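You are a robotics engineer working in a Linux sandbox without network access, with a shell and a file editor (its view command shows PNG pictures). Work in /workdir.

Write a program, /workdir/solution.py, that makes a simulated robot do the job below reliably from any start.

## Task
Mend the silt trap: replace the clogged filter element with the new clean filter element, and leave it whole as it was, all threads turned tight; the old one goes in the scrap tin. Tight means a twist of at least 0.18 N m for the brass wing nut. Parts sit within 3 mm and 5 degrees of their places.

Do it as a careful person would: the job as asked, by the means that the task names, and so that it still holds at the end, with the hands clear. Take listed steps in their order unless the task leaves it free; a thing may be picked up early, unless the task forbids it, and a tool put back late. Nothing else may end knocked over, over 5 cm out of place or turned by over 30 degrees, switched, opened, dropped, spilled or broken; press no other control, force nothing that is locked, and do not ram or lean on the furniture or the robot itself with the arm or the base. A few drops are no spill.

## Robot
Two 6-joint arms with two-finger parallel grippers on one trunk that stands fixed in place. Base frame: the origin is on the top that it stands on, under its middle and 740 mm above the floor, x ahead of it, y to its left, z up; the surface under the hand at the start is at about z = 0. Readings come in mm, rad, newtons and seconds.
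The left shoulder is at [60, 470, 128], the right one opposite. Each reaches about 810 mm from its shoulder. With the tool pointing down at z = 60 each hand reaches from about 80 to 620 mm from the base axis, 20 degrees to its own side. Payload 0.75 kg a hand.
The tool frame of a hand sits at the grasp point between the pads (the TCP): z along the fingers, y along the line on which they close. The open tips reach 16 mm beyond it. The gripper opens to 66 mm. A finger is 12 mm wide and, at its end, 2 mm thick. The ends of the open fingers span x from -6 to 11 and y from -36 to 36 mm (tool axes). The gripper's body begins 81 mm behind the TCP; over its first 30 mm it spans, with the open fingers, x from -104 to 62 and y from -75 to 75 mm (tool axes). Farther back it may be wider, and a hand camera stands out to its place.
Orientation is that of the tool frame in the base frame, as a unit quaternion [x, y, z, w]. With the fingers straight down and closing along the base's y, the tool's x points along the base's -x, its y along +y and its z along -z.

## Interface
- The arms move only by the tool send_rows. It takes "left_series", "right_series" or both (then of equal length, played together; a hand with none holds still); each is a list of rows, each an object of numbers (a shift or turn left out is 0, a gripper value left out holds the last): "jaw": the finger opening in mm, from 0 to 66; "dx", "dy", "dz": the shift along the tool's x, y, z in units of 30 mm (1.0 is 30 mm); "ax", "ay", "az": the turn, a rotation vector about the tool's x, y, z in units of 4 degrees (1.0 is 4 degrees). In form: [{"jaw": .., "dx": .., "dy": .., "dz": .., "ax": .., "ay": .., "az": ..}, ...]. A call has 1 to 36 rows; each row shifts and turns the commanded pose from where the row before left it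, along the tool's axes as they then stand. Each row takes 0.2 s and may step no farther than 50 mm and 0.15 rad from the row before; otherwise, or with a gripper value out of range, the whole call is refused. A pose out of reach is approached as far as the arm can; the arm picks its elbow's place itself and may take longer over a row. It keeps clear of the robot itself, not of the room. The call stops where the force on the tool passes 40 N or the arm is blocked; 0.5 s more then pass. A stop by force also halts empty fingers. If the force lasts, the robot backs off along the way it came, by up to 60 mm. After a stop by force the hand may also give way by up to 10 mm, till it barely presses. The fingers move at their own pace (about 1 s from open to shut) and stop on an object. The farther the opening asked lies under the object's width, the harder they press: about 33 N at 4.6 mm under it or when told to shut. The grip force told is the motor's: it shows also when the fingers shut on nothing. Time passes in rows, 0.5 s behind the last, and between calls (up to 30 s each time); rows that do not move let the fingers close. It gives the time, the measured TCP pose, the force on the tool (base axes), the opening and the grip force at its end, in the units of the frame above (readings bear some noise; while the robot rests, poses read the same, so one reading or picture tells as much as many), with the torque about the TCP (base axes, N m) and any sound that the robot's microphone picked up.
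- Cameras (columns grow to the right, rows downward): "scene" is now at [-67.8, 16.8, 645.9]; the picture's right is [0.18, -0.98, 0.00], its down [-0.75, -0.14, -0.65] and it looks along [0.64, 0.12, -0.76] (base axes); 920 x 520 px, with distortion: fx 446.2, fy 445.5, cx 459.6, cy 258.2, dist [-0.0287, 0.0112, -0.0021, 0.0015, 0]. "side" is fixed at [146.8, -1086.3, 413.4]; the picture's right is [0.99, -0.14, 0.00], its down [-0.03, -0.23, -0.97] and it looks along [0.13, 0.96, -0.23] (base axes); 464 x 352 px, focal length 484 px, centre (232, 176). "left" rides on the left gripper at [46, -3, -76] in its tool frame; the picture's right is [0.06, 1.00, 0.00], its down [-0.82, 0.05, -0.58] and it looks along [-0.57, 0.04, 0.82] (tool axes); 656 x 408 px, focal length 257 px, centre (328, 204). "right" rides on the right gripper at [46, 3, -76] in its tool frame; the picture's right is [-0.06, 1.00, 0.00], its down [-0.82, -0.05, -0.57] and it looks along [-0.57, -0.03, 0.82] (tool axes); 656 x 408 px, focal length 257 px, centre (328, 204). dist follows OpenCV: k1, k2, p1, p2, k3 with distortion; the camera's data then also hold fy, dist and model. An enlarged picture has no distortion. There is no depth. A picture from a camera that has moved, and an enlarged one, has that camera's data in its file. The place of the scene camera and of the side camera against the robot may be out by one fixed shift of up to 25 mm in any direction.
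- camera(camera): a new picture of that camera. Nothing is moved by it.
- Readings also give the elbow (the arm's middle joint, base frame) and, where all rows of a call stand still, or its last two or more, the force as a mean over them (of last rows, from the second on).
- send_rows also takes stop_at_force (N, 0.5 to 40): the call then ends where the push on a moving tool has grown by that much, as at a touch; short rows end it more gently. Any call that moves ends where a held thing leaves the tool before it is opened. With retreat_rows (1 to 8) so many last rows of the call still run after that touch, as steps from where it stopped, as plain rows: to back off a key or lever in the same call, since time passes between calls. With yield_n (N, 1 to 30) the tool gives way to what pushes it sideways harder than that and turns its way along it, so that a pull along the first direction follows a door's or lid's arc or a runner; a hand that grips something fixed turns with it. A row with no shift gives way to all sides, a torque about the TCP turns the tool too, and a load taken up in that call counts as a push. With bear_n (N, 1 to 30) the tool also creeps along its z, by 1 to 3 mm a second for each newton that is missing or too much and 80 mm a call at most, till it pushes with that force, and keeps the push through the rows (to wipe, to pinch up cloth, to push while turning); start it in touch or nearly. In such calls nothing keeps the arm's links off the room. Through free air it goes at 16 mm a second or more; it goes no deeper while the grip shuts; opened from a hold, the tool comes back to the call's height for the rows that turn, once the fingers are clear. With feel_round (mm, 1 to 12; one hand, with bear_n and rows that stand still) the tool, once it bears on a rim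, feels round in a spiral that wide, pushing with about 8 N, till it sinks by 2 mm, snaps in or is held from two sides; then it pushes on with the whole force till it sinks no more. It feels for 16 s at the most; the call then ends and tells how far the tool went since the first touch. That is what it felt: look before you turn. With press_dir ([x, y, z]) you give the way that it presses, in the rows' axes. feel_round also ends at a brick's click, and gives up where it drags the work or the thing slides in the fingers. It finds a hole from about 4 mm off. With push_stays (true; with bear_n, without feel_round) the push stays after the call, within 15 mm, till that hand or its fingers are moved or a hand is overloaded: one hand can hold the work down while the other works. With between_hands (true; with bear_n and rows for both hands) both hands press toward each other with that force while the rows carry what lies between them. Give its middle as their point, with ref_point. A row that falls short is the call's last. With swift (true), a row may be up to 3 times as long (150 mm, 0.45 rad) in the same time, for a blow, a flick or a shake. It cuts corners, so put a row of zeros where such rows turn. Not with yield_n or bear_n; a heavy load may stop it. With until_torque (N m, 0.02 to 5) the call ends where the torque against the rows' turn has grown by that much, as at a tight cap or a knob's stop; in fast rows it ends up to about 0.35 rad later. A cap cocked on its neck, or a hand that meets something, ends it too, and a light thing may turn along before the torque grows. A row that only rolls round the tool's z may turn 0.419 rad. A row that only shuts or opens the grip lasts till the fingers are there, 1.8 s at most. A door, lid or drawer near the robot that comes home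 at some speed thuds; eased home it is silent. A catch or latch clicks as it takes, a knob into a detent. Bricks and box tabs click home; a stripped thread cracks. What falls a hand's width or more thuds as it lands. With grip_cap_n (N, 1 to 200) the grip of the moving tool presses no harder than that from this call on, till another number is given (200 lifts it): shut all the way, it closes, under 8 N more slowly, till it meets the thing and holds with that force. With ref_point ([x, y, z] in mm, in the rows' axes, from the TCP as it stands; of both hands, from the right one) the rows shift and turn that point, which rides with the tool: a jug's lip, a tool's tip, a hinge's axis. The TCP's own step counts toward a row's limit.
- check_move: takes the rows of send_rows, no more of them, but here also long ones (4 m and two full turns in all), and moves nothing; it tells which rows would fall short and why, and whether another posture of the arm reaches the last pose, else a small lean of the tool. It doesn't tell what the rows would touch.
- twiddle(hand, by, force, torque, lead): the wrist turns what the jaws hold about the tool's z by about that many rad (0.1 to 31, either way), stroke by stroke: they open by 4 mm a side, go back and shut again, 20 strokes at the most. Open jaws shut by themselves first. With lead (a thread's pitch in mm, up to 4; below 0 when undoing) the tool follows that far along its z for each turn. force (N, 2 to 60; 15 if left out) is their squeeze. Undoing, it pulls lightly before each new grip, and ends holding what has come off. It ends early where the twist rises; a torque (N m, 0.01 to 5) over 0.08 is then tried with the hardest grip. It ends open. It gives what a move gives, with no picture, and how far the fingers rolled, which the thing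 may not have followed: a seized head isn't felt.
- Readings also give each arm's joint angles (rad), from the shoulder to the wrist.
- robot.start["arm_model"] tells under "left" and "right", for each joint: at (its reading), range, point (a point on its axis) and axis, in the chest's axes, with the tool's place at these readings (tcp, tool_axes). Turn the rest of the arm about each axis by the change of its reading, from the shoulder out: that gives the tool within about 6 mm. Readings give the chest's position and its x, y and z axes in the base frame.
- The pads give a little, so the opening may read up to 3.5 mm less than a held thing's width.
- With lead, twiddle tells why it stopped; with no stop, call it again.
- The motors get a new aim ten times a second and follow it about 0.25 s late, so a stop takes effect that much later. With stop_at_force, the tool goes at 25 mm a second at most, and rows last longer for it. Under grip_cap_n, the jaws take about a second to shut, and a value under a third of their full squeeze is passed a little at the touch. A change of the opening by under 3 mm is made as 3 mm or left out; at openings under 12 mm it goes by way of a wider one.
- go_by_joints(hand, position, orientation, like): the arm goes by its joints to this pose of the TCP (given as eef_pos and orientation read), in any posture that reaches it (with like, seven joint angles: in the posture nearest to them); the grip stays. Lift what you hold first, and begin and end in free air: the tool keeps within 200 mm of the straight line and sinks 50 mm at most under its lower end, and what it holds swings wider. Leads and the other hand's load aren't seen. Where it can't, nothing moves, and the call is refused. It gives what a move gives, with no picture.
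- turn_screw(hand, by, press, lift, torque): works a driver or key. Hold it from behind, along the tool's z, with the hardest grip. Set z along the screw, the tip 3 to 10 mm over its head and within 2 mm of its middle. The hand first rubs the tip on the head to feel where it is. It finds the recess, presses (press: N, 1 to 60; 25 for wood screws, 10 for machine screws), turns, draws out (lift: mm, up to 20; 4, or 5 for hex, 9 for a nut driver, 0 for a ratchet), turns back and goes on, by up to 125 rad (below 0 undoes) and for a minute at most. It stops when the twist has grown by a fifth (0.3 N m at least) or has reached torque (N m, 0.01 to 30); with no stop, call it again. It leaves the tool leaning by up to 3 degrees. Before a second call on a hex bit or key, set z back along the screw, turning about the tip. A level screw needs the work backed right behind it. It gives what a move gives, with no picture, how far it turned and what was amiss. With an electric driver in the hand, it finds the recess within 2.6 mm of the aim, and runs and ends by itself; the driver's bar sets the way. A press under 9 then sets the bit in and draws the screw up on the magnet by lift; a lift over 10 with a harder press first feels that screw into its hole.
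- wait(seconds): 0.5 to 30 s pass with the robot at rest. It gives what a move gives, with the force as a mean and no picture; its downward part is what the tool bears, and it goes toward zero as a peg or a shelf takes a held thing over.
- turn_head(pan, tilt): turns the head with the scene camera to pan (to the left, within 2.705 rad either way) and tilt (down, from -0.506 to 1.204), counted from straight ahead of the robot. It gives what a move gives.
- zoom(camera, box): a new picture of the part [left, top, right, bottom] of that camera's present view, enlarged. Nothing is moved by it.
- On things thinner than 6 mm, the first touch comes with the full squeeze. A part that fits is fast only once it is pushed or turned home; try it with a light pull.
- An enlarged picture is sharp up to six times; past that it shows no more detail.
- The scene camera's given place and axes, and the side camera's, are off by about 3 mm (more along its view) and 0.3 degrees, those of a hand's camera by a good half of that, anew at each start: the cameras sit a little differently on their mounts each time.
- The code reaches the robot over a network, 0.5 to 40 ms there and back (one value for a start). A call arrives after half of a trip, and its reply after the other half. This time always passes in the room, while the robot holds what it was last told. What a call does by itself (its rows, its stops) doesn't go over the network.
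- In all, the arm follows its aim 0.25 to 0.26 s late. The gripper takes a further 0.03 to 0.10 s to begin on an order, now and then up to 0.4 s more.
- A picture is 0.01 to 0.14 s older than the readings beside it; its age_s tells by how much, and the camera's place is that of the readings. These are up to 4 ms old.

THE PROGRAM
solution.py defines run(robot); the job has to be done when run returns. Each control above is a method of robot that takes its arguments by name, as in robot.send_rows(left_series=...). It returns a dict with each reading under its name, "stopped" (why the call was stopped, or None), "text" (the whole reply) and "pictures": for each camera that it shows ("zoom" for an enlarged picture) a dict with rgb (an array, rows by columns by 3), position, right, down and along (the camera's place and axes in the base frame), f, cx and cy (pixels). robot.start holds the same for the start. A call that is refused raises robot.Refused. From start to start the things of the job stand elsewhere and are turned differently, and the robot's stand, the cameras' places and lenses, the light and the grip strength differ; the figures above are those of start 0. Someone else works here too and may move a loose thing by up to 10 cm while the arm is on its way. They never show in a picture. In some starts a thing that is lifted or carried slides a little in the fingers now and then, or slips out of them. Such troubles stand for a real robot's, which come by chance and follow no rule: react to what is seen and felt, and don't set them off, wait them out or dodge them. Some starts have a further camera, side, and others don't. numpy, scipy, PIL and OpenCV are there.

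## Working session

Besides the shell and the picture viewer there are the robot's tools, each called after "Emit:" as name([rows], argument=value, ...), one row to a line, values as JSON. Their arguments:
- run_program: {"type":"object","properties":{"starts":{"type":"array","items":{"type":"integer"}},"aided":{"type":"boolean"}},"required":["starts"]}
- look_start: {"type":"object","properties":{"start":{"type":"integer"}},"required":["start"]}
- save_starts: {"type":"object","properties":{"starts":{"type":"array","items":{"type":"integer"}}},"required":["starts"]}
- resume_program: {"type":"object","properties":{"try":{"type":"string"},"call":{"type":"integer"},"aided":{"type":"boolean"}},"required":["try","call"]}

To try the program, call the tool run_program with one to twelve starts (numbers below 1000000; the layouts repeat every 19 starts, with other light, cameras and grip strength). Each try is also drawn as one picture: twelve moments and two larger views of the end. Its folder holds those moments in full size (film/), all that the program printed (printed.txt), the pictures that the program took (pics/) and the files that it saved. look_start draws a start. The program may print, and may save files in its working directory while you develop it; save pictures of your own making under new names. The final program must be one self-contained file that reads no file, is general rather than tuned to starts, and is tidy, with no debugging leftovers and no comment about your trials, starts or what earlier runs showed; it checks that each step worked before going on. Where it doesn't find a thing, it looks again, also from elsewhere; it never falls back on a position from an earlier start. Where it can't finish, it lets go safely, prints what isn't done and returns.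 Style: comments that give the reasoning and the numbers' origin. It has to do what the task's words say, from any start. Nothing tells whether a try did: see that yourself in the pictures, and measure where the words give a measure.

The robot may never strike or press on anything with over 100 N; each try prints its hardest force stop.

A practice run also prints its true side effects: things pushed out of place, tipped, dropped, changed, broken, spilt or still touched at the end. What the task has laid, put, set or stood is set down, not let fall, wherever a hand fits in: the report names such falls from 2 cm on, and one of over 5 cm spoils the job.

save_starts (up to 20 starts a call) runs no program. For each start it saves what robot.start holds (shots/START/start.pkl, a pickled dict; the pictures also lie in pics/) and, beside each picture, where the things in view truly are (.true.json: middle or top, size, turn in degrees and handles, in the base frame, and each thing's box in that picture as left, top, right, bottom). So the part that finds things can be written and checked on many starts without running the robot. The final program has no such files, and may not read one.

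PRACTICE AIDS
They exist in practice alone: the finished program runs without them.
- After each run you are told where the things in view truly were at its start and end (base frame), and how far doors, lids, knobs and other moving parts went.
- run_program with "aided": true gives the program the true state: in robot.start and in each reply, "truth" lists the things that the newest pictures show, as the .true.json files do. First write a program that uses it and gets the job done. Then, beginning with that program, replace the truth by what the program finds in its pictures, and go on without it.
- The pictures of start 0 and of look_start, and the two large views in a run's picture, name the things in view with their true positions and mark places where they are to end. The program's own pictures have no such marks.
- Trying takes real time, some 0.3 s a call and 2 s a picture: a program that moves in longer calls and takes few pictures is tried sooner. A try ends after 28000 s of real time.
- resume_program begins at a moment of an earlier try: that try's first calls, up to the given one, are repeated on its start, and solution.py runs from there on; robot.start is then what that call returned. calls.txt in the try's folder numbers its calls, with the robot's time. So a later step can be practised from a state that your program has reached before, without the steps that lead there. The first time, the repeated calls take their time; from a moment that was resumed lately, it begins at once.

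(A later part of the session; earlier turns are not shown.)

View /workdir/pics/a.png

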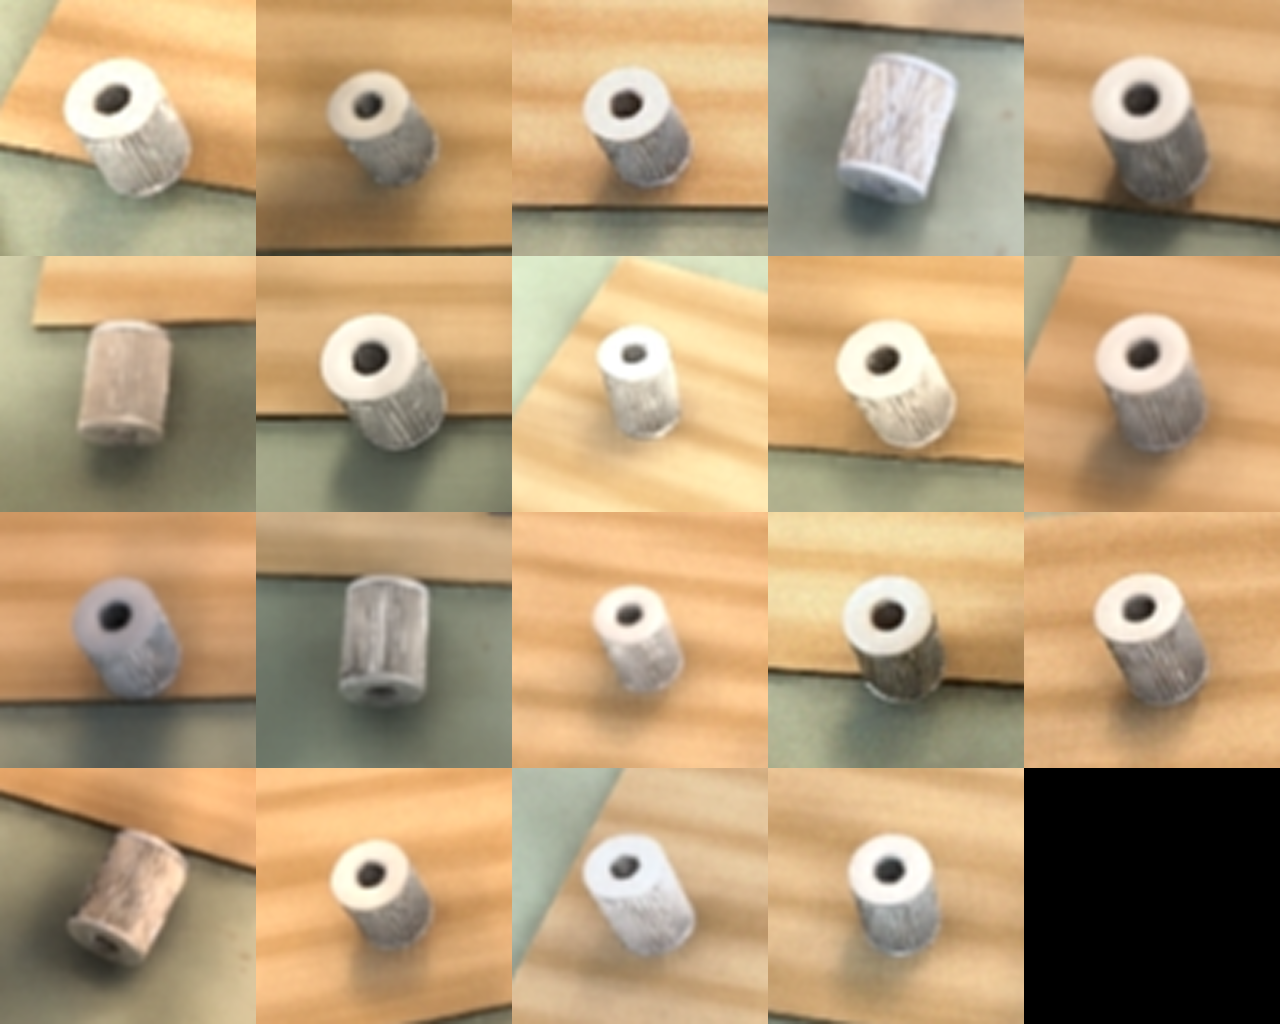

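```bash
cd /workdir; ls; ls dev; wc -l dev/*.py; cat dev/lib1.py
```

```text
dev
mont.py
pics
runs
shots
solution.py
start0
V.pkl
V2.pkl
a3.py
ba.py
c1.py
e1.py
e10.py
e11.py
e12.py
e13.py
e14.py
e2.py
e3.py
e4.py
e5.py
e6.py
e7.py
e8.py
e9.py
ec.py
f1.py
g1.py
g2.py
g3.py
g4.py
k1.py
k2.py
kin.py
lib0.py
lib1.py
n1.py
p1.py
pnp1.py
sn.py
vis.py
   11 dev/a3.py
   24 dev/ba.py
   13 dev/c1.py
   19 dev/e1.py
   25 dev/e10.py
    8 dev/e11.py
   10 dev/e12.py
   32 dev/e13.py
    5 dev/e14.py
   33 dev/e2.py
   37 dev/e3.py
   21 dev/e4.py
   18 dev/e5.py
   25 dev/e6.py
   24 dev/e7.py
   19 dev/e8.py
   26 dev/e9.py
   16 dev/ec.py
   33 dev/f1.py
    9 dev/g1.py
   44 dev/g2.py
    6 dev/g3.py
   33 dev/g4.py
   40 dev/k1.py
   36 dev/k2.py
   19 dev/kin.py
   78 dev/lib0.py
  156 dev/lib1.py
   11 dev/n1.py
   52 dev/p1.py
   44 dev/pnp1.py
   15 dev/sn.py
   72 dev/vis.py
 1014 total
import numpy as np, cv2, json, pickle
from scipy.spatial.transform import Rotation as Rot
from scipy.optimize import least_squares
np.set_printoptions(suppress=True,precision=2,linewidth=200)
def rot(v): return Rot.from_rotvec(v).as_matrix()
def rotvec(R): return Rot.from_matrix(R).as_rotvec()
def pose(R=np.eye(3),p=(0,0,0)):
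    T=np.eye(4); T[:3,:3]=R; T[:3,3]=p; return T
def inv(T): return pose(T[:3,:3].T,-T[:3,:3].T@T[:3,3])
def down(yaw=0.0): return rot([0,0,yaw])@np.diag([-1.,1,-1])
def apply(T,P): return np.asarray(P,float)@T[:3,:3].T+T[:3,3]
JO=[0,1,3,4,5,6]
KP=np.array([170.,110,200,85,85,40])
class Arm:
    def __init__(s,bot,name):
        s.bot=bot; s.n=name; m=bot.start['arm_model'][name]; chest=np.array([0,0,128.])
        s.at=np.array(m['at'])[JO]; s.rng=np.array(m['range'])[JO]
        s.pt=np.array(m['point'],float)[JO]+chest; ax=np.array(m['axis'],float)[JO]; s.ax=ax/np.linalg.norm(ax,axis=1)[:,None]
        s.T0=pose(Rot.from_matrix(np.array(m['tool_axes']).T).as_matrix(),np.array(m['tcp'])+chest)
        s.bias=np.zeros(6); s.anchor()
    def fk(s,q,full=False):
        T=np.eye(4); A=np.zeros((6,3)); O=np.zeros((6,3))
        for j in range(6):
            A[j]=T[:3,:3]@s.ax[j]; O[j]=apply(T,s.pt[j])
            R=cv2.Rodrigues(s.ax[j]*(q[j]-s.at[j]))[0]; T=T@pose(R,s.pt[j]-R@s.pt[j])
        T=T@s.T0
        if not full: return T
        return T,np.c_[np.cross(A,T[:3,3]-O),A].T,O
    def ik(s,G,q):
        q=np.array(q,float); W=np.array([1,1,1,200,200,200.])
        for i in range(40):
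            T,J,_=s.fk(q,True); e=np.r_[G[:3,3]-T[:3,3],rotvec(G[:3,:3]@T[:3,:3].T)]*W
            if np.abs(e).max()<0.01: return q
            J=J*W[:,None]; dq=np.linalg.solve(J.T@J+25*np.eye(6),J.T@e)
            q+=dq*min(1,.3/np.abs(dq).max()); q[2]=max(q[2],.3)
        raise ValueError('out of reach')
    def rd(s,k): return s.bot.last[s.n+'_'+k]
    @property
    def q(s):
        q=np.array(s.rd('joint angles'))[JO]; T,J,_=s.fk(q,True); J=J[:3]/0.15
        return q+np.linalg.solve(J.T@J+np.eye(6)/0.0006**2,J.T@(np.array(s.rd('eef_pos'))-T[:3,3])/0.15)
    @property
    def T(s): return s.fk(s.q)
    def band(s,q):
        T,J,O=s.fk(q,True); out=np.cross(J[3:,1],[0,0,1.])
        r=(.75*O[4]+.25*T[:3,3]-O[1])@out; re=(.75*O[4]+.25*T[:3,3]-O[2])@out/297
        return np.array([0,5.5-.058*r,-7*re,0,0,0])/1000+s.bias, np.array([2.3,1.8+.037*r,2+5*abs(re),3,4.3,1.5])/1000
    def tau(s):
        T,J,O=s.fk(s.q,True); F=np.array(s.bot.last.get(s.n+'_mean force',s.rd('ft_force'))); M=np.array(s.rd('torque'))
        t=J[3:].T@M
        t[:3]+=np.cross(J[3:,:3].T,O[4]-O[:3])@F/1000
        return -t
    def anchor(s):
        s.bias[:]=0; s.qc=s.q+s.band(s.q)[0]+s.tau()/KP
    def send(s,cmds,jaw=None,**kw):
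        rows=[]; qs=[]; q0=s.qc; A=s.fk(q0)
        for q in cmds:
            D=inv(A)@s.fk(q); rv=rotvec(D[:3,:3])
            roll=np.abs(q-q0)[:5].max()<1e-9
            n=int(max(np.linalg.norm(D[:3,3])/45,max(np.linalg.norm(rv),np.abs(q-q0).max())/(.41 if roll else .14)))+1
            for i in range(n):
                qi=q0+(q-q0)*(i+1)/n; B=s.fk(qi); D=inv(A)@B; A=B
                v=np.r_[D[:3,3]/30,np.degrees(rotvec(D[:3,:3]))/4]
                if roll: v[:5]=0
                row={k:float(x) for k,x in zip(('dx','dy','dz','ax','ay','az'),v) if abs(x)>1e-7}
                if jaw is not None: row['jaw']=float(jaw)
                rows.append(row); qs.append(qi)
            q0=q
        for i in range(0,len(rows),36):
            r=s.bot.r.send_rows(**{s.n+'_series':rows[i:i+36]},**kw); s.bot.last=r
            if r['stopped']:
                print('STOP',r['stopped']); s.anchor(); return False
        s.qc=qs[-1].copy(); return True
    def follow(s,path,hold=1,centre=True,learn=True,**kw):
        at=s.q; start=at.copy(); side=np.zeros(6); cmds=[]; run=np.zeros(6)
        for q in path:
            e=q-at; mv=np.abs(e)>0.0007
            new=np.where(mv,np.sign(e),side); run=np.where(new==side,run,0)+np.where(mv,np.abs(e),0)
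            mid,half=s.band(q)
            if not cmds and np.abs(e).max()>.01: cmds.append(at+mid+new*half)
            side=new; at=np.where(mv,q,at); cmds.append(at+mid+side*half)
        cmds+=[cmds[-1]]*hold
        if centre: cmds.append(at+mid)
        ok=s.send(cmds,**kw)
        if ok and learn:
            e=np.clip(at-s.q,-.008,.008); s.bias+=np.where(side!=0,.3*e,0)
        return ok
    def line(s,G,step=20.,q1=None):
        q0=s.q; A=s.fk(q0); q1=s.ik(G,q0) if q1 is None else q1
        n=int(max(np.linalg.norm(G[:3,3]-A[:3,3])/step,np.abs(q1-q0).max()/.1))+1; path=[]
        for i in range(1,n+1):
            q=q0+(q1-q0)*i/n; T=s.fk(q); T[:3,3]=A[:3,3]+(G[:3,3]-A[:3,3])*i/n; path.append(s.ik(T,q))
        return path
    def err(s,G):
        T=s.T; return G[:3,3]-T[:3,3], rotvec(G[:3,:3]@T[:3,:3].T)
    def trim(s,G,tol=.5,ztol=.8,atol=.008,n=8,**kw):
        for i in range(n):
            e,a=s.err(G)
            if np.hypot(*e[:2])<tol and abs(e[2])<ztol and np.abs(a).max()<atol: return i
            q=s.q; T,J,_=s.fk(q,True); W=np.array([1/tol,1/tol,1/ztol,1/atol,1/atol,1/atol]); J=J*W[:,None]; r=np.r_[e,a]*W
            best=None
            for use in ([3,4,5],[2,3,4,5],[0,3,4,5],[0,2,3,4,5],[1,2,3,4,5],[0,1,2,3,4,5]):
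                dq=np.zeros(6); dq[use]=np.linalg.lstsq(J[:,use],r,rcond=None)[0]
                c=np.sum((r-J@dq)**2)+np.sum((J[:,use]*.0015)**2)*.5
                if best is None or c<best[0]: best=(c,dq)
            s.follow([q+best[1]],**kw)
        return n
    def go(s,G,step=20.,**kw):
        s.follow(s.line(G,step)); return s.trim(G,**kw)
    def jaw(s,w,rest=0,**kw):
        s.bot.last=s.bot.r.send_rows(**{s.n+'_series':[{'jaw':float(w)}]+[{}]*rest},**kw)
    def st(s,tag=''):
        l=s.bot.last; T=s.T
        print(tag,'t',l['time_s'],T[:3,3].round(1),np.degrees(rotvec(T[:3,:3]@down().T)).round(1),'F',s.rd('ft_force'),'tau',s.tau(),'Tz',s.rd('torque')[2],'w',s.rd('grip_width'),s.rd('grasp_force'),l['stopped'] or '',l.get('sound','') )
class Bot:
    def __init__(s,r):
        s.r=r; s.start=s.last=r.start
        if 'arm_model' not in s.start: s.start=dict(s.start,arm_model=MODEL)
        s.L=Arm(s,'left'); s.Rr=Arm(s,'right'); s.n=0
    def snap(s,cam,tag='',box=None):
        r=s.r.camera(camera=cam) if box is None else s.r.zoom(camera=cam,box=[float(b) for b in box])
        p=r['pictures'][cam if box is None else 'zoom']; s.n+=1; s.truth=r.get('truth')
        pickle.dump(dict(tag=tag,cam=cam,pic=p,read={k:v for k,v in s.last.items() if k not in('pictures',)},truth=r.get('truth')),open('snap%03d.pkl'%s.n,'wb'))
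        return p
    def zoom_at(s,cam,P,half,tag='',p=None):
        p=p or s.r.camera(camera=cam)['pictures'][cam]
        u,v=px(P,p); H,W=p['rgb'].shape[:2]; a=half*p['f']/((np.array(P)-p['position'])@p['along']); b=min(a*W/H,W/2); a=min(a,H/2)
        u=np.clip(u,b,W-b); v=np.clip(v,a,H-a)
        return s.snap(cam,tag,[u-b,v-a,u+b,v+a])
def px(P,p):
    d=np.array(P)-p['position']; z=d@p['along']
    return np.stack([p['cx']+p['f']*(d@p['right'])/z, p['cy']+p['f']*(d@p['down'])/z],-1)
def bolts_pnp(p,C):
    P=np.array([[a*42,b*72,17.5] for a in(-1,1) for b in(-1,1)],float)+[C[0],C[1],0]
    g=cv2.GaussianBlur(p['rgb'][...,2].astype(np.float32),(0,0),1); uv=[]
    for u,v in px(P,p):
        u,v=int(u),int(v)
        for r in (32,20,20):
            y0=max(0,v-r);x0=max(0,u-r)
            w=g[y0:v+r+1,x0:u+r+1]
            if r==32:
                d=(cv2.GaussianBlur(g,(0,0),5)-cv2.GaussianBlur(g,(0,0),12))[y0:v+r+1,x0:u+r+1]
                k=np.unravel_index(d.argmax(),d.shape); u,v=k[1]+x0,k[0]+y0; continue
            lo=np.median(w); hi=np.percentile(w,95)
            m=np.clip((w-(lo+.25*(hi-lo)))/(.3*(hi-lo)),0,1)
            n,l,st,c=cv2.connectedComponentsWithStats((m>0).astype(np.uint8))
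            k=1+np.argmin(np.hypot(c[1:,0]+x0-u,c[1:,1]+y0-v)-np.sqrt(st[1:,4])); m=m*(l==k)
            yy,xx=np.mgrid[:w.shape[0],:w.shape[1]]
            uu=(m*xx).sum()/m.sum()+x0; vv=(m*yy).sum()/m.sum()+y0; u,v=int(uu),int(vv)
        uv.append((uu+.5,vv+.5))
    def cam(x):
        R=rot(x[3:]); return dict(p,position=p['position']+x[:3],right=R@p['right'],down=R@p['down'],along=R@p['along'])
    r=least_squares(lambda x:(px(P,cam(x))-uv).ravel(),np.zeros(6))
    R=rot(r.x[3:]); E=pose(R,p['position']+r.x[:3]-R@p['position'])
    return E,np.abs(r.fun).max()
MODEL={'left': {'at': [0.86987, 0.11345, 0.0, 1.26955, 0.00105, 1.76924, 0.86813], 'range': [[-3.05433, 3.05433], [-1.81514, 1.22173], [0.0, 0.0], [0.03491, 3.10669], [-3.05433, 3.05433], [-1.8326, 2.19911], [-3.05433, 3.05433]], 'point': [[60.0, 470.0, -48.0], [60.0, 470.0, 0.0], [60.0, 470.0, 0.0], [120.1, 398.8, 291.4], [246.8, 248.7, 328.7], [310.2, 173.6, 347.4], [309.4, 174.4, 242.6]], 'axis': [[0.0, 0.0, -1.0], [0.7642, 0.645, 0.0], [0.0, 0.0, 0.0], [0.7642, 0.645, 0.0], [-0.6336, 0.7508, -0.1867], [0.7643, 0.6448, -0.0011], [0.0077, -0.0074, 0.9999]], 'slides': [False, False, False, False, False, False, False], 'tcp': [308.7, 175.1, 147.6], 'tool_axes': [[-1.0, 0.001, 0.0069], [0.0011, 1.0, 0.0074], [-0.0069, 0.0074, -0.9999]]}, 'right': {'at': [1.07495, 0.51365, 0.0, 0.66846, 0.0014, 1.97379, 1.07408], 'range': [[-3.05433, 3.05433], [-1.81514, 1.22173], [0.0, 0.0], [0.03491, 3.10669], [-3.05433, 3.05433], [-1.8326, 2.19911], [-3.05433, 3.05433]], 'point': [[60.0, -470.0, -48.0], [60.0, -470.0, 0.0], [60.0, -470.0, 0.0], [154.8, -294.7, 232.1], [242.9, -132.0, 307.9], [286.9, -50.6, 345.8], [286.1, -51.8, 241.1]], 'axis': [[0.0, 0.0, 1.0], [-0.8795, 0.4758, 0.0], [0.0, 0.0, 0.0], [-0.8795, 0.4758, 0.0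], [0.4403, 0.8139, 0.3791], [-0.8798, 0.4753, 0.0013], [-0.0079, -0.012, -0.9999]], 'slides': [False, False, False, False, False, False, False], 'tcp': [285.4, -53.0, 146.1], 'tool_axes': [[-1.0, -0.0005, 0.0071], [-0.0006, 0.9999, -0.012], [-0.0071, -0.012, -0.9999]]}}
```

```bash
cd /workdir; cat dev/vis.py; cat dev/g4.py; cat dev/g2.py
```

```text
import numpy as np, cv2, pickle, glob, json
from scipy.spatial.transform import Rotation as Rot
from scipy.optimize import least_squares
np.set_printoptions(suppress=True,precision=2,linewidth=200)
def rot(v): return cv2.Rodrigues(np.asarray(v,float))[0]
def rotvec(R): return Rot.from_matrix(R).as_rotvec()
def pose(R=np.eye(3),p=(0,0,0)):
    T=np.eye(4); T[:3,:3]=R; T[:3,3]=p; return T
def twist(x): return pose(rot(x[3:6]),x[:3])
def inv(T): return pose(T[:3,:3].T,-T[:3,:3].T@T[:3,3])
def down(yaw=0.0): return rot([0,0,yaw])@np.diag([-1.,1,-1])
def apply(T,P): return np.asarray(P,float)@T[:3,:3].T+T[:3,3]
def unit(v): return v/np.maximum(np.linalg.norm(v,axis=-1,keepdims=True),1e-9)
class View:
    def __init__(s,p):
        s.rgb=p['rgb']; s.f=p['f']; s.c=np.array([p['cx'],p['cy']]); 
        s.T=pose(Rot.from_matrix(np.c_[p['right'],p['down'],p['along']]).as_matrix(),p['position'])
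        lab=cv2.cvtColor(s.rgb.astype(np.float32)/255,cv2.COLOR_RGB2Lab)*np.float32([.7,1,1])
        s.lab=cv2.GaussianBlur(lab,(0,0),.8)
    def pix(s,P): return s.c+s.f*P[...,:2]/P[...,2:]
    def at(s,uv):
        uv=(uv-.5).astype(np.float32); sh=uv.shape[:-1]; uv=uv.reshape(sh[0],-1,2)
        return cv2.remap(s.lab,uv[...,0],uv[...,1],cv2.INTER_LINEAR,borderMode=cv2.BORDER_REPLICATE).reshape(*sh,3)
    def edges(s,P,D,reach):
        uv=s.pix(P); t=unit(s.pix(P+.05*D)-uv); n=t[:,::-1]*[1,-1]
        k=np.arange(-reach-1,reach+1.01,.5)
        prof=sum(s.at(uv[:,None]+k[:,None]*n[:,None]+a*t[:,None]) for a in(-1.5,0,1.5))/3
        g=np.linalg.norm(prof[:,2:]-prof[:,:-2],axis=2); k=k[1:-1]
        peak=(g[:,1:-1]>=g[:,2:])&(g[:,1:-1]>g[:,:-2])
        sc=peak*g[:,1:-1]/(g[:,1:-1]+4)*np.exp(-.5*(k[1:-1]/(.7*reach))**2)
        i=sc.argmax(1)+1; r=np.arange(len(P)); a,b,c=g[r,i-1],g[r,i],g[r,i+1]
        d=k[i]+.25*(a-c)/np.minimum(a-2*b+c,-1e-6)
        H,W=s.rgb.shape[:2]; ok=(uv>2).all(1)&(uv<[W-2,H-2]).all(1)&(sc.max(1)>0)
        return uv+np.where(ok,d,0)[:,None]*n,n,ok*np.clip((b-1)/3,0,1)
def seg(a,b,n=None,m=0):
    a,b=np.array(a,float),np.array(b,float); n=n or max(2,int(np.linalg.norm(b-a)/3))
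    return np.c_[a+(b-a)*(m+(1-2*m)*(np.arange(n)[:,None]+.5)/n),np.tile(unit(b-a),(n,1))]
def ring(r,z,n=None,c=(0,0)):
    n=n or int(12+1.8*r); a=(np.arange(n)+.5)*2*np.pi/n; co,si=np.cos(a),np.sin(a)
    return np.c_[c[0]+r*co,c[1]+r*si,z+0*a,-si,co,0*a]
def limbs(r,z0,z1,eye,n=None):
    a=np.arctan2(eye[1],eye[0]); b=np.arccos(min(1,r/np.hypot(*eye[:2])))
    return np.vstack([seg([r*np.cos(t),r*np.sin(t),z0],[r*np.cos(t),r*np.sin(t),z1],n) for t in(a-b,a+b)])
def incyl(P,r,z0,z1): return (np.hypot(P[...,0],P[...,1])<r)&(P[...,2]>z0)&(P[...,2]<z1)
def rays(P,eye):
    return P[:,None]+unit(eye-P)[:,None]*np.r_[np.arange(1,20,1.),np.arange(20,260,2.5)][:,None]
def draw(v,pts,out=None,sc=2):
    im=cv2.resize(v.rgb,None,fx=sc,fy=sc,interpolation=cv2.INTER_CUBIC).copy()
    for uv,col in pts:
        for u in uv: cv2.circle(im,(int(u[0]*sc*16-8),int(u[1]*sc*16-8)),20,col,-1,cv2.LINE_AA,4)
    if out: cv2.imwrite(out,im[...,::-1])
    return im
def load(f):
    d=pickle.load(open(f,'rb')); v=View(d['pic']); v.d=d; v.name=f
    if d['cam'] in('left','right'):
        r=d['read']; n=d['cam']
        v.tool=pose(Rot.from_quat(r[n+'_orientation']).as_matrix(),r[n+'_eef_pos']); v.w=r[n+'_grip_width']; v.q=np.array(r[n+'_joint angles'])[[0,1,3,4,5,6]]
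    return v
def response(v,spread):
    g=cv2.GaussianBlur(v.lab,(0,0),max(.5,spread/3)); gx=cv2.Sobel(g,-1,1,0,ksize=3)/8; gy=cv2.Sobel(g,-1,0,1,ksize=3)/8
    xx,xy,yy=(gx*gx).sum(2),(gx*gy).sum(2),(gy*gy).sum(2); out=[]; k=cv2.getStructuringElement(cv2.MORPH_ELLIPSE,(2*spread+1,)*2)
    for a in np.arange(12)*np.pi/12:
        c,s=np.cos(a),np.sin(a); n=np.maximum(c*c*xx+2*c*s*xy+s*s*yy,0); e=np.sqrt(xx+yy)
        r=((n/(xx+yy+1e-6))**6*e/(e+1.5)).astype(np.float32)
        out.append(cv2.GaussianBlur(cv2.dilate(r,k),(0,0),spread/2+.3))
    return np.array(out)
def scores(v,F,Ts,resp):
    P=np.einsum('mij,nj->mni',Ts[:,:3,:3],F[:,:3])+Ts[:,None,:3,3]; D=np.einsum('mij,nj->mni',Ts[:,:3,:3],F[:,3:6])
    uv=v.pix(P); t=D[...,:2]*P[...,2:]-P[...,:2]*D[...,2:]
    k=np.rint(np.arctan2(-t[...,0],t[...,1])*12/np.pi).astype(int)%12; H,W=resp.shape[1:]
    u,w=uv[...,0].astype(int),uv[...,1].astype(int); ok=(u>=0)&(u<W)&(w>=0)&(w<H)
    return np.where(ok,resp[k,w.clip(0,H-1),u.clip(0,W-1)],.2).mean(1)
from ba import *
g0=dict(px=54.5,py=84.5,pz=14,lx0=-52,lx1=-39,ly=35,lz=15.2,bx=42,by=72,br=5.6,bz=17,tr=29,tz=127,wr=28.5,rr=1.9,rz=151,wy=22,wx=2.2,wz=151,wy0=14.5)
def feats(g,eye):
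    F=[]
    c=[(-g['px'],-g['py']),(-g['px'],g['py']),(g['px'],g['py']),(g['px'],-g['py'])]
    for i in range(4): F.append(seg([*c[i],g['pz']],[*c[(i+1)%4],g['pz']],30,.04))
    c=[(g['lx0'],-g['ly']),(g['lx0'],g['ly']),(g['lx1'],g['ly']),(g['lx1'],-g['ly'])]
    for i in range(4): F.append(seg([*c[i],g['lz']],[*c[(i+1)%4],g['lz']],[16,5][i%2],.05))
    for a in(-1,1):
        for b in(-1,1): F.append(ring(g['br'],g['bz'],12,(a*g['bx'],b*g['by'])))
    F.append(ring(g['tr'],g['tz'],72)); F.append(limbs(g['wr'],62,120,eye,10))
    return np.vstack(F)
def visible(v,g):
    C=inv(v.O); eye=C[:3,3]; P=feats(g,eye)[:,:3]; tool=C@inv(v.T)@v.tool
    Q=rays(P,eye)
    h=incyl(Q,35,17,57)|incyl(Q,28.2,57,g['tz']-.5)|((abs(Q[...,0])<14)&(abs(Q[...,1])<86)&(Q[...,2]>19)&(Q[...,2]<46))|((abs(Q[...,0])<3)&(abs(Q[...,1])<23)&(Q[...,2]>131)&(Q[...,2]<151))|incyl(Q,9,128,143)
    Q=apply(inv(tool),Q); d=14-Q[...,2]
    h|=(d>-3)&(d<90)&(abs(Q[...,0])<7+.45*d)&(abs(Q[...,1])>31)&(abs(Q[...,1])<38+.5*d)
    return ~h.any(1)
if __name__=='__main__':
    V=[]
    for name,W,C,good in pickle.load(open('V.pkl','rb')):
        v=load(name); v.W=W; v.O=inv(C); V.append(v)
    g=bundle(V,g0,[],feats,visible,(14,10,8))
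    free=['px','py','pz','lx0','lx1','ly','lz','bx','by','br','bz','tr','wr']
    g=bundle(V,g,free,feats,visible,(8,6,4,3,3,2,2),prior=dict(by=(72,.01)))
    print([round(v.good,2) for v in V])
    pickle.dump((g,[(v.name,v.W,v.O,v.good,v.info) for v in V]),open('V2.pkl','wb'))
    ims=[]
    for k in (2,3,10,12):
        v=V[k]; F=feats(g,inv(v.O)[:3,3])[visible(v,g)]
        ims.append(draw(v,[(v.pix(apply(v.O,F[:,:3])),(0,255,0))],sc=1.25))
    cv2.imwrite('/workdir/pics/a.png',np.vstack([np.hstack(ims[:2]),np.hstack(ims[2:])])[...,::-1])
from vis import *
import itertools,time
g0=dict(pz=16.5,lx0=-52,lx1=-39,ly=36,lz=17.2,bx=42,by=72,br=5.8,bz=18,tr=28.3,tz=126,wr=28.3,cr=35,cz=56,hz=142.,hr=8.3)
def feats(g,eye):
    F=[]
    c=[(-55,-85),(-55,85),(55,85),(55,-85)]
    for i in range(4): F.append(seg([*c[i],g['pz']],[*c[(i+1)%4],g['pz']],30,.04))
    c=[(g['lx0'],-g['ly']),(g['lx0'],g['ly']),(g['lx1'],g['ly']),(g['lx1'],-g['ly'])]
    for i in range(4): F.append(seg([*c[i],g['lz']],[*c[(i+1)%4],g['lz']],[16,5][i%2],.05))
    for a in(-1,1):
        for b in(-1,1): F.append(ring(g['br'],g['bz'],12,(a*g['bx'],b*g['by'])))
    F.append(ring(g['tr'],g['tz'],72)); F.append(limbs(g['wr'],62,120,eye,10))
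    return np.vstack(F)
def hidden(P,eye,tool):
    Q=rays(P,eye)
    h=incyl(Q,34,17,57)|incyl(Q,27.5,57,125)|((abs(Q[...,0])<13)&(abs(Q[...,1])<86)&(Q[...,2]>20)&(Q[...,2]<46))|((abs(Q[...,0])<3)&(abs(Q[...,1])<22)&(Q[...,2]>131)&(Q[...,2]<151))|incyl(Q,9,128,143)
    Q=apply(inv(tool),Q); d=14-Q[...,2]
    h|=(d>-3)&(d<90)&(abs(Q[...,0])<7+.45*d)&(abs(Q[...,1])>31)&(abs(Q[...,1])<38+.5*d)
    return h.any(1)
def visible(v,g,C):
    eye=C[:3,3]; F=feats(g,eye); return ~hidden(F[:,:3],eye,C@inv(v.T)@v.tool)
def track(v,g,C,reaches):
    for reach in reaches:
        m=visible(v,g,C); F=feats(g,C[:3,3])[m]; T=inv(C); P=apply(T,F[:,:3]); uv,n,w=v.edges(P,F[:,3:]@T[:3,:3].T,reach)
        r=least_squares(lambda x:((v.pix(apply(twist(x),P))-uv)*n).sum(1)*w,np.zeros(6),loss='cauchy',f_scale=reach/6,x_scale=[1,1,1,.01,.01,.01])
        C=inv(twist(r.x)@T)
    return C,(m,uv,n,w),r
def coarse(v,g,C):
    F=feats(g,C[:3,3])[visible(v,g,C)][::2]; T=inv(C); resp=response(v,4); mid=apply(T,[0,0,60]); Ts=[]
    sh=np.array([[a,b,0] for a in np.arange(-30,31,2.5) for b in np.arange(-30,31,2.5)])
    for yaw in np.radians(np.arange(-7.5,7.6,2.5)):
        for dz in(-14,-7,0,7,14):
            A=T@pose(rot([0,0,yaw])); A[:3,3]+=unit(mid)*dz; A=np.repeat(A[None],len(sh),0); A[:,:3,3]+=sh; Ts.append(A)
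    Ts=np.vstack(Ts); s=scores(v,F,Ts,resp); return inv(Ts[s.argmax()]),s.max()
if __name__=='__main__':
    V=[]
    for st,y in((0,30),(1,30),(2,-70),(4,-70),(8,-20),(15,30)):
        for i in(1,2,4,5,6,7,8,9,10,11,12,13,14,15):
            v=load('/workdir/runs/005_start%d/snap%03d.pkl'%(st,i)); v.W=pose(p=[285,y,0]); v.st=st; t=time.time()
            C,s=coarse(v,g0,inv(v.W)@v.T); v.C,(m,uv,n,w),r=track(v,g0,C,(8,6,4,3))
            good=((abs(r.fun)<1)&(w>.5)).mean(); Tt=v.W@v.C@inv(v.T)@v.tool
            print(st,i,'%.2f %.2f %.1fs'%(s,good,time.time()-t),Tt[:3,3]-v.tool[:3,3],np.degrees(rotvec(Tt[:3,:3]@v.tool[:3,:3].T)))
            V.append((v.name,v.W,v.C,good))
    pickle.dump(V,open('V.pkl','wb'))
```

```bash
cd /workdir; cat dev/f1.py; cat dev/p1.py; cat dev/ba.py; cat dev/k2.py
```

```text
from ba import *
g0=dict(xa=5,xb=-5,zt=14,th=1.6,ka=.18,kb=.17,ky=.53,dy=0)
def mk(w):
    def feats(g,eye):
        F=[]
        for s in(-1,1):
            y=s*(w()/2+g['dy']); A=np.array([g['xa'],y,g['zt']]); B=np.array([g['xb'],y,g['zt']]); A2=A+[0,s*g['th'],0]
            F+=[seg(A,B,10,.08),seg(A2,A2+14*np.array([g['ka'],s*g['ky'],-1]),16,.04),seg(B,B+14*np.array([-g['kb'],0,-1]),12,.04),seg(A,A2,3,.2)]
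        return np.vstack(F)
    return feats
V=[]
def add(v):
    v.O=inv(v.T)@v.tool; v.O0=v.O.copy(); v.damp=[.02]*3+[1e8]*3; v.k=max(1,v.f/400); V.append(v)
for st in range(19):
    S=pickle.load(open('/workdir/shots/%d/start.pkl'%st,'rb'))
    for n in('left','right'):
        v=View(S['pictures'][n]); v.tool=pose(Rot.from_quat(S[n+'_orientation']).as_matrix(),S[n+'_eef_pos']); v.w=S[n+'_grip_width']; v.name='%d%s'%(st,n); add(v)
for f in ['005_start0/snap004','005_start1/snap004','005_start2/snap004','005_start4/snap004','005_start8/snap004','005_start15/snap004','010_start0/snap013','010_start0/snap009','016_start0/snap001','011_start0/snap021','011_start0/snap013']:
    add(load('/workdir/runs/%s.pkl'%f))
cur=[66.]
class VV(list):
    def __iter__(s):
        for v in list.__iter__(s): cur[0]=v.w; yield v
V=VV(V); feats=mk(lambda:cur[0]); vis=lambda v,g:np.ones(82,bool)
for v in V:
    resp=response(v,2); F=feats(g0,None); sh=np.array([[a,b,c] for a in np.arange(-6,6.1,.5) for b in np.arange(-6,6.1,.5) for c in np.arange(-7,7.1,1)])
    Ts=np.repeat(v.O[None],len(sh),0); Ts[:,:3,3]+=sh; s=scores(v,F,Ts,resp); v.O=Ts[s.argmax()]; v.s=s.max()
g=bundle(V,g0,['xb','th','ka','kb','ky'],feats,vis,(5,4,3,2,2))
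d=np.array([(inv(v.O0)@v.O)[:3,3] for v in V])
for v,x in zip(V,d): print(v.name[-26:],x,round(v.s,2),round(v.good,2),v.w)
print(np.mean(d[:38],0),np.std(d[:38],0))
ims=[draw(v,[(v.pix(apply(v.O,feats(g,None)[:,:3])),(0,255,0))],sc=1.1) for k,v in enumerate(V) if k in(0,39,44,46)]
cv2.imwrite('/workdir/pics/a.png',np.vstack([np.hstack(ims[:2]),np.hstack(ims[2:])])[...,::-1])
from ba import *
import sys
def fingers_in(Q,v):
    Q=apply(inv(v.tool)@v.T,Q); d=15-Q[...,2]; y=abs(Q[...,1])-v.w/2
    return (d>-1)&(d<90)&(abs(Q[...,0]-5.5)<6+.2*d)&(y>-.3)&(y<3+.55*d)
def nutf(g,eye):
    W=[(8.3,g['z0']),(g['y1'],g['z1']),(g['y2'],g['z2']),(g['y3'],g['z3']),(g['y4'],g['z3']),(8,g['z5'])]; F=[]; t=g['t']
    for s in(-1,1):
        for x in(-t,t):
            for (a,b),(c,d) in zip(W,W[1:]): F.append(seg([x,s*a,b],[x,s*c,d],5,.05))
        for a,b in W[1:5]: F.append(seg([-t,s*a,b],[t,s*a,b],3,.1))
    F+=[ring(g['hr'],g['hz'],32),ring(g['br'],g['bz'],32),ring(g['or'],g['oz'],16)]
    return np.vstack(F)
def nuts(Q):
    y=abs(Q[...,1]); z=Q[...,2]
    return incyl(Q,7.7,.5,11)|((abs(Q[...,0])<2)&(z>2.3)&(z<19.2)&(y<20.6)&(z>2.5+(y-16)*1.33)&(z<11+(y-7.5)*1.23))
def cylf(g,eye): return np.vstack([ring(g['tr'],g['tz'],60),ring(g['br'],g['bz'],60),ring(g['or'],g['oz'],24),limbs(g['lr'],g['bz']+1,g['tz']-1,eye,g['n'])])
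def bowlf(g,eye): return np.vstack([cylf(g,eye),ring(g['sr'],g['sz'],30)])
R='/workdir/runs/'
SETS=dict(
 nut=(dict(z0=1.5,y1=16,z1=2,y2=22,z2=10,y3=21,z3=19.7,y4=14,z5=12,t=2.3,hr=8,hz=11.3,br=8.2,bz=.7,oz=12,**{'or':3.5}),nutf,nuts,['z0','y1','z1','z2','y3','y4','z5','t','hr','hz','br','bz','or','oz'],
    [('010_start0',13),('010_start0',1),('010_start0',4),('010_start0',9),('016_start0',1),('016_start0',3),('009_start0',2),('009_start0',6),('008_start0',1),('012_start0',13),('012_start0',14),('010_start0',3),('010_start0',8),('016_start0',2)],'nut'),
 disc=(dict(tr=17.6,tz=12.5,br=17.6,bz=.5,oz=12,lr=17.8,n=3,**{'or':3.5}),cylf,lambda Q:incyl(Q,17,.5,12.2)&~incyl(Q,4.5,9,14),['tr','br','bz','or','oz'],
    [('011_start0',i) for i in(7,9,10,13,16,21,14,17,8)]+[('012_start0',5),('012_start0',6)],'disc'),
 old=(dict(tr=21.3,tz=57.5,br=21.3,bz=.5,oz=58,lr=21.5,n=16,**{'or':9}),cylf,lambda Q:incyl(Q,20.7,.5,57.2),['tr','br','or','oz'],
    [('011_start0',i) for i in(23,24,26,27,30,33,25,28,31)],'clogged'),
 clean=(dict(tr=21.3,tz=57.5,br=21.3,bz=.5,oz=58,lr=21.5,n=16,**{'or':9}),cylf,lambda Q:incyl(Q,20.7,.5,57.2),['tr','br','or','oz'],
    [('012_start0',1),('012_start0',2)],'clean'),
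 bowl=(dict(tr=28.9,tz=78,br=29,bz=.5,oz=82,lr=29.2,n=20,sr=9.5,sz=81,**{'or':4}),bowlf,lambda Q:incyl(Q,28.2,.5,77.5)|incyl(Q,9,70,81),['br','bz','or','oz','sr','sz','lr'],
    [('010_start0',i) for i in(15,16,20,21,24,27,30,9,25,28)]+[('011_start0',4),('012_start0',9),('012_start0',10)],'bowl'))
for key in sys.argv[1:]:
    g,feats,solid,free,pics,name=SETS[key]; V=[]
    def visible(v,g):
        eye=inv(v.O)[:3,3]; Q=rays(feats(g,eye)[:,:3],eye); h=solid(Q)
        if v.d['cam']=='left': h|=fingers_in(apply(v.O,Q),v)
        return ~h.any(1)
    for run,i in pics:
        v=load(R+run+'/snap%03d.pkl'%i); t=[t for t in v.d['truth'] if name in t['name']]
        if not t: print('none',run,i); continue
        t=t[0]; W=pose(rot([0,0,np.radians(t['yaw']+90)]),[*t['centre'][:2],t['foot_top_z'][0]])
        if v.d['cam']=='left': C=v.tool@pose(rot([0,0,np.radians(3.77)]),[-1,1,3])@inv(v.tool)@v.T
        else: C=v.T
        v.O=inv(C)@W; v.k=max(1,v.f/500); v.damp=[1e-3]*3+[300,300,1e3]
        resp=response(v,3); F=feats(g,inv(v.O)[:3,3])[visible(v,g)]; m=8 if v.d['cam']=='left' else 20
        sh=np.array([[a,b,c] for a in np.arange(-m,m+.1,m/12) for b in np.arange(-m,m+.1,m/12) for c in np.arange(-9,9.1,3)])
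        Ts=np.repeat(v.O[None],len(sh),0); Ts[:,:3,3]+=sh; s=scores(v,F,Ts,resp); v.O=Ts[s.argmax()]; v.s=s.max(); V.append(v)
    bundle(V,g,[],feats,visible,(6,4))
    g=bundle(V,g,free,feats,visible,(4,3,3,2,2))
    print([(round(float(v.s),2),round(float(v.good),2)) for v in V])
    ims=[draw(v,[(v.pix(apply(v.O,feats(g,inv(v.O)[:3,3])[visible(v,g)][:,:3])),(0,255,0))],sc=.75) for v in V][:12]
    ims+=[ims[0]*0]*(-len(ims)%3)
    cv2.imwrite('/workdir/pics/%s.png'%key,np.vstack([np.hstack(ims[i:i+3]) for i in range(0,len(ims),3)])[...,::-1])
from vis import *
def bundle(V,g,free,feats,visible,reaches,prior={},verbose=True):
    """V: views with .O (object->camera). feats(g,eye) in object frame."""
    g=dict(g)
    for reach in reaches:
        data=[]
        for v in V:
            eye=inv(v.O)[:3,3]; m=visible(v,g); F=feats(g,eye)[m]; uv,n,w=v.edges(apply(v.O,F[:,:3]),F[:,3:6]@v.O[:3,:3].T,reach*getattr(v,'k',1)); data.append((m,uv,n,w,eye))
        for it in range(4):
            H=np.zeros((len(free),)*2); b=np.zeros(len(free)); keep=[]; good=[]
            for v,(m,uv,n,w,eye) in zip(V,data):
                res=lambda x,gg:((v.pix(apply(v.O@twist(x),feats(gg,eye)[m][:,:3]))-uv)*n).sum(1)
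                r=res(np.zeros(6),g); ww=w/np.sqrt(1+(r/(reach*getattr(v,'k',1)/5))**2)
                Jx=np.array([(res(np.eye(6)[i]*1e-4,g)-r)/1e-4 for i in range(6)]).T*ww[:,None]
                Jg=np.array([(res(np.zeros(6),dict(g,**{k:g[k]+1e-3}))-r)/1e-3 for k in free]).reshape(len(free),len(r)).T*ww[:,None]
                A=np.linalg.inv(Jx.T@Jx+np.diag(getattr(v,'damp',[1e-3]*3+[1e-1]*3))); S=Jg.T@Jx@A
                H+=Jg.T@Jg-S@Jx.T@Jg; b+=Jg.T@(r*ww)-S@Jx.T@(r*ww); keep.append((A,Jx,Jg,r*ww)); good.append(((abs(r)<getattr(v,'k',1))&(w>.3)).mean()); v.good=good[-1]; v.info=Jx.T@Jx
            for k,(mu,sg) in prior.items():
                i=free.index(k); H[i,i]+=1/sg**2; b[i]+=(g[k]-mu)/sg**2
            d=-np.linalg.solve(H+.3*np.eye(len(free)),b) if free else np.zeros(0)
            for k,x in zip(free,d): g[k]+=x
            for v,(A,Jx,Jg,r) in zip(V,keep): v.O=v.O@twist(-A@Jx.T@(r+Jg@d))
        if verbose: print(reach,'good %.2f'%np.mean(good),{k:round(float(g[k]),2) for k in free})
    return g
from k1 import *
import g4, ba
g,V=pickle.load(open('V2.pkl','rb'))
fing={0:[3.16,-0.06,-0.96],1:[5.24,-1.07,1.6],2:[1.31,0.65,2.25],4:[2.4,-0.3,3.76],8:[4.55,0.04,1.96],15:[2.12,-1.36,2.79]}
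for st in(0,1,2,4,8,15):
    D=[]
    for name,W,O,good,info in V:
        if '_start%d/'%st in name:
            v=load(name); v.C=W@inv(O); D.append(v); WW=W
    for i in(16,17):
        v=load('/workdir/runs/005_start%d/snap%03d.pkl'%(st,i)); v.O=inv(v.T)@WW
        F=g4.feats(g,inv(v.O)[:3,3])[g4.visible(v,g)][::2]; T=v.O; resp=response(v,4); mid=apply(T,[0,0,60]); Ts=[]
        sh=np.array([[a,b,0] for a in np.arange(-30,31,2.5) for b in np.arange(-30,31,2.5)])
        for yaw in np.radians(np.arange(-7.5,7.6,2.5)):
            for dz in(-14,-7,0,7,14):
                A=T@pose(rot([0,0,yaw])); A[:3,3]+=unit(mid)*dz; A=np.repeat(A[None],len(sh),0); A[:,:3,3]+=sh; Ts.append(A)
        Ts=np.vstack(Ts); v.O=Ts[scores(v,F,Ts,resp).argmax()]
        ba.bundle([v],g,[],g4.feats,g4.visible,(10,8,6,4,3,2),verbose=False); v.C=WW@inv(v.O)
        if v.good>.75: D.append(v)
    n=D[0].d['cam']; k=K(pickle.load(open('/workdir/shots/%d/start.pkl'%st,'rb'))['arm_model'][n])
    X=pose(Rot.from_matrix([(inv(v.tool)@v.T)[:3,:3] for v in D]).mean().as_matrix(),np.mean([(inv(v.tool)@v.T)[:3,3] for v in D],0))
    for v in D:
        G=v.T@inv(X); e=lambda q:np.r_[(k.fk(q)-G)[:3,3],200*rotvec(k.fk(q)[:3,:3]@G[:3,:3].T)]
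        v.qq=least_squares(e,v.q).x
    def res(x,raw=False):
        out=[]
        for i,v in enumerate(D):
            bl=np.zeros(6); bl[3:5]=x[13+2*i:15+2*i]
            C=k.fk(v.qq+x[:6]+bl+x[12]*k.grav(v.qq)*[0,0,1,0,0,0])@pose(p=x[6:9])@X@pose(rot(x[9:12])); P=v.tool[:3,3]+[0,0,-60]
            E=C@inv(v.C); out.append(np.r_[apply(E,P)-P,np.degrees(rotvec(E[:3,:3]))])
        out=np.array(out)
        return out if raw else np.r_[(out/[.15,.15,.3,.07,.07,.07]).ravel(),x[:6]/.04,x[6:9]/4,x[9:12]/.004,x[12]/.003,x[13:]/.005]
    r=least_squares(res,np.zeros(13+2*len(D))); o=res(r.x,True)
    print(st,n,len(D),'dq',np.degrees(r.x[:6]),'cam',r.x[6:9],np.degrees(r.x[9:12]),'sag',r.x[12]*1000,'rms',o.std(0),'finger',np.array(fing[st])+r.x[6:9])
    print('   j4',np.degrees(r.x[13::2]));print('   j5',np.degrees(r.x[14::2]))
print('tilt',np.array([np.degrees(rotvec(v.tool[:3,:3]@down().T))[:2] for v in D]).T)
```

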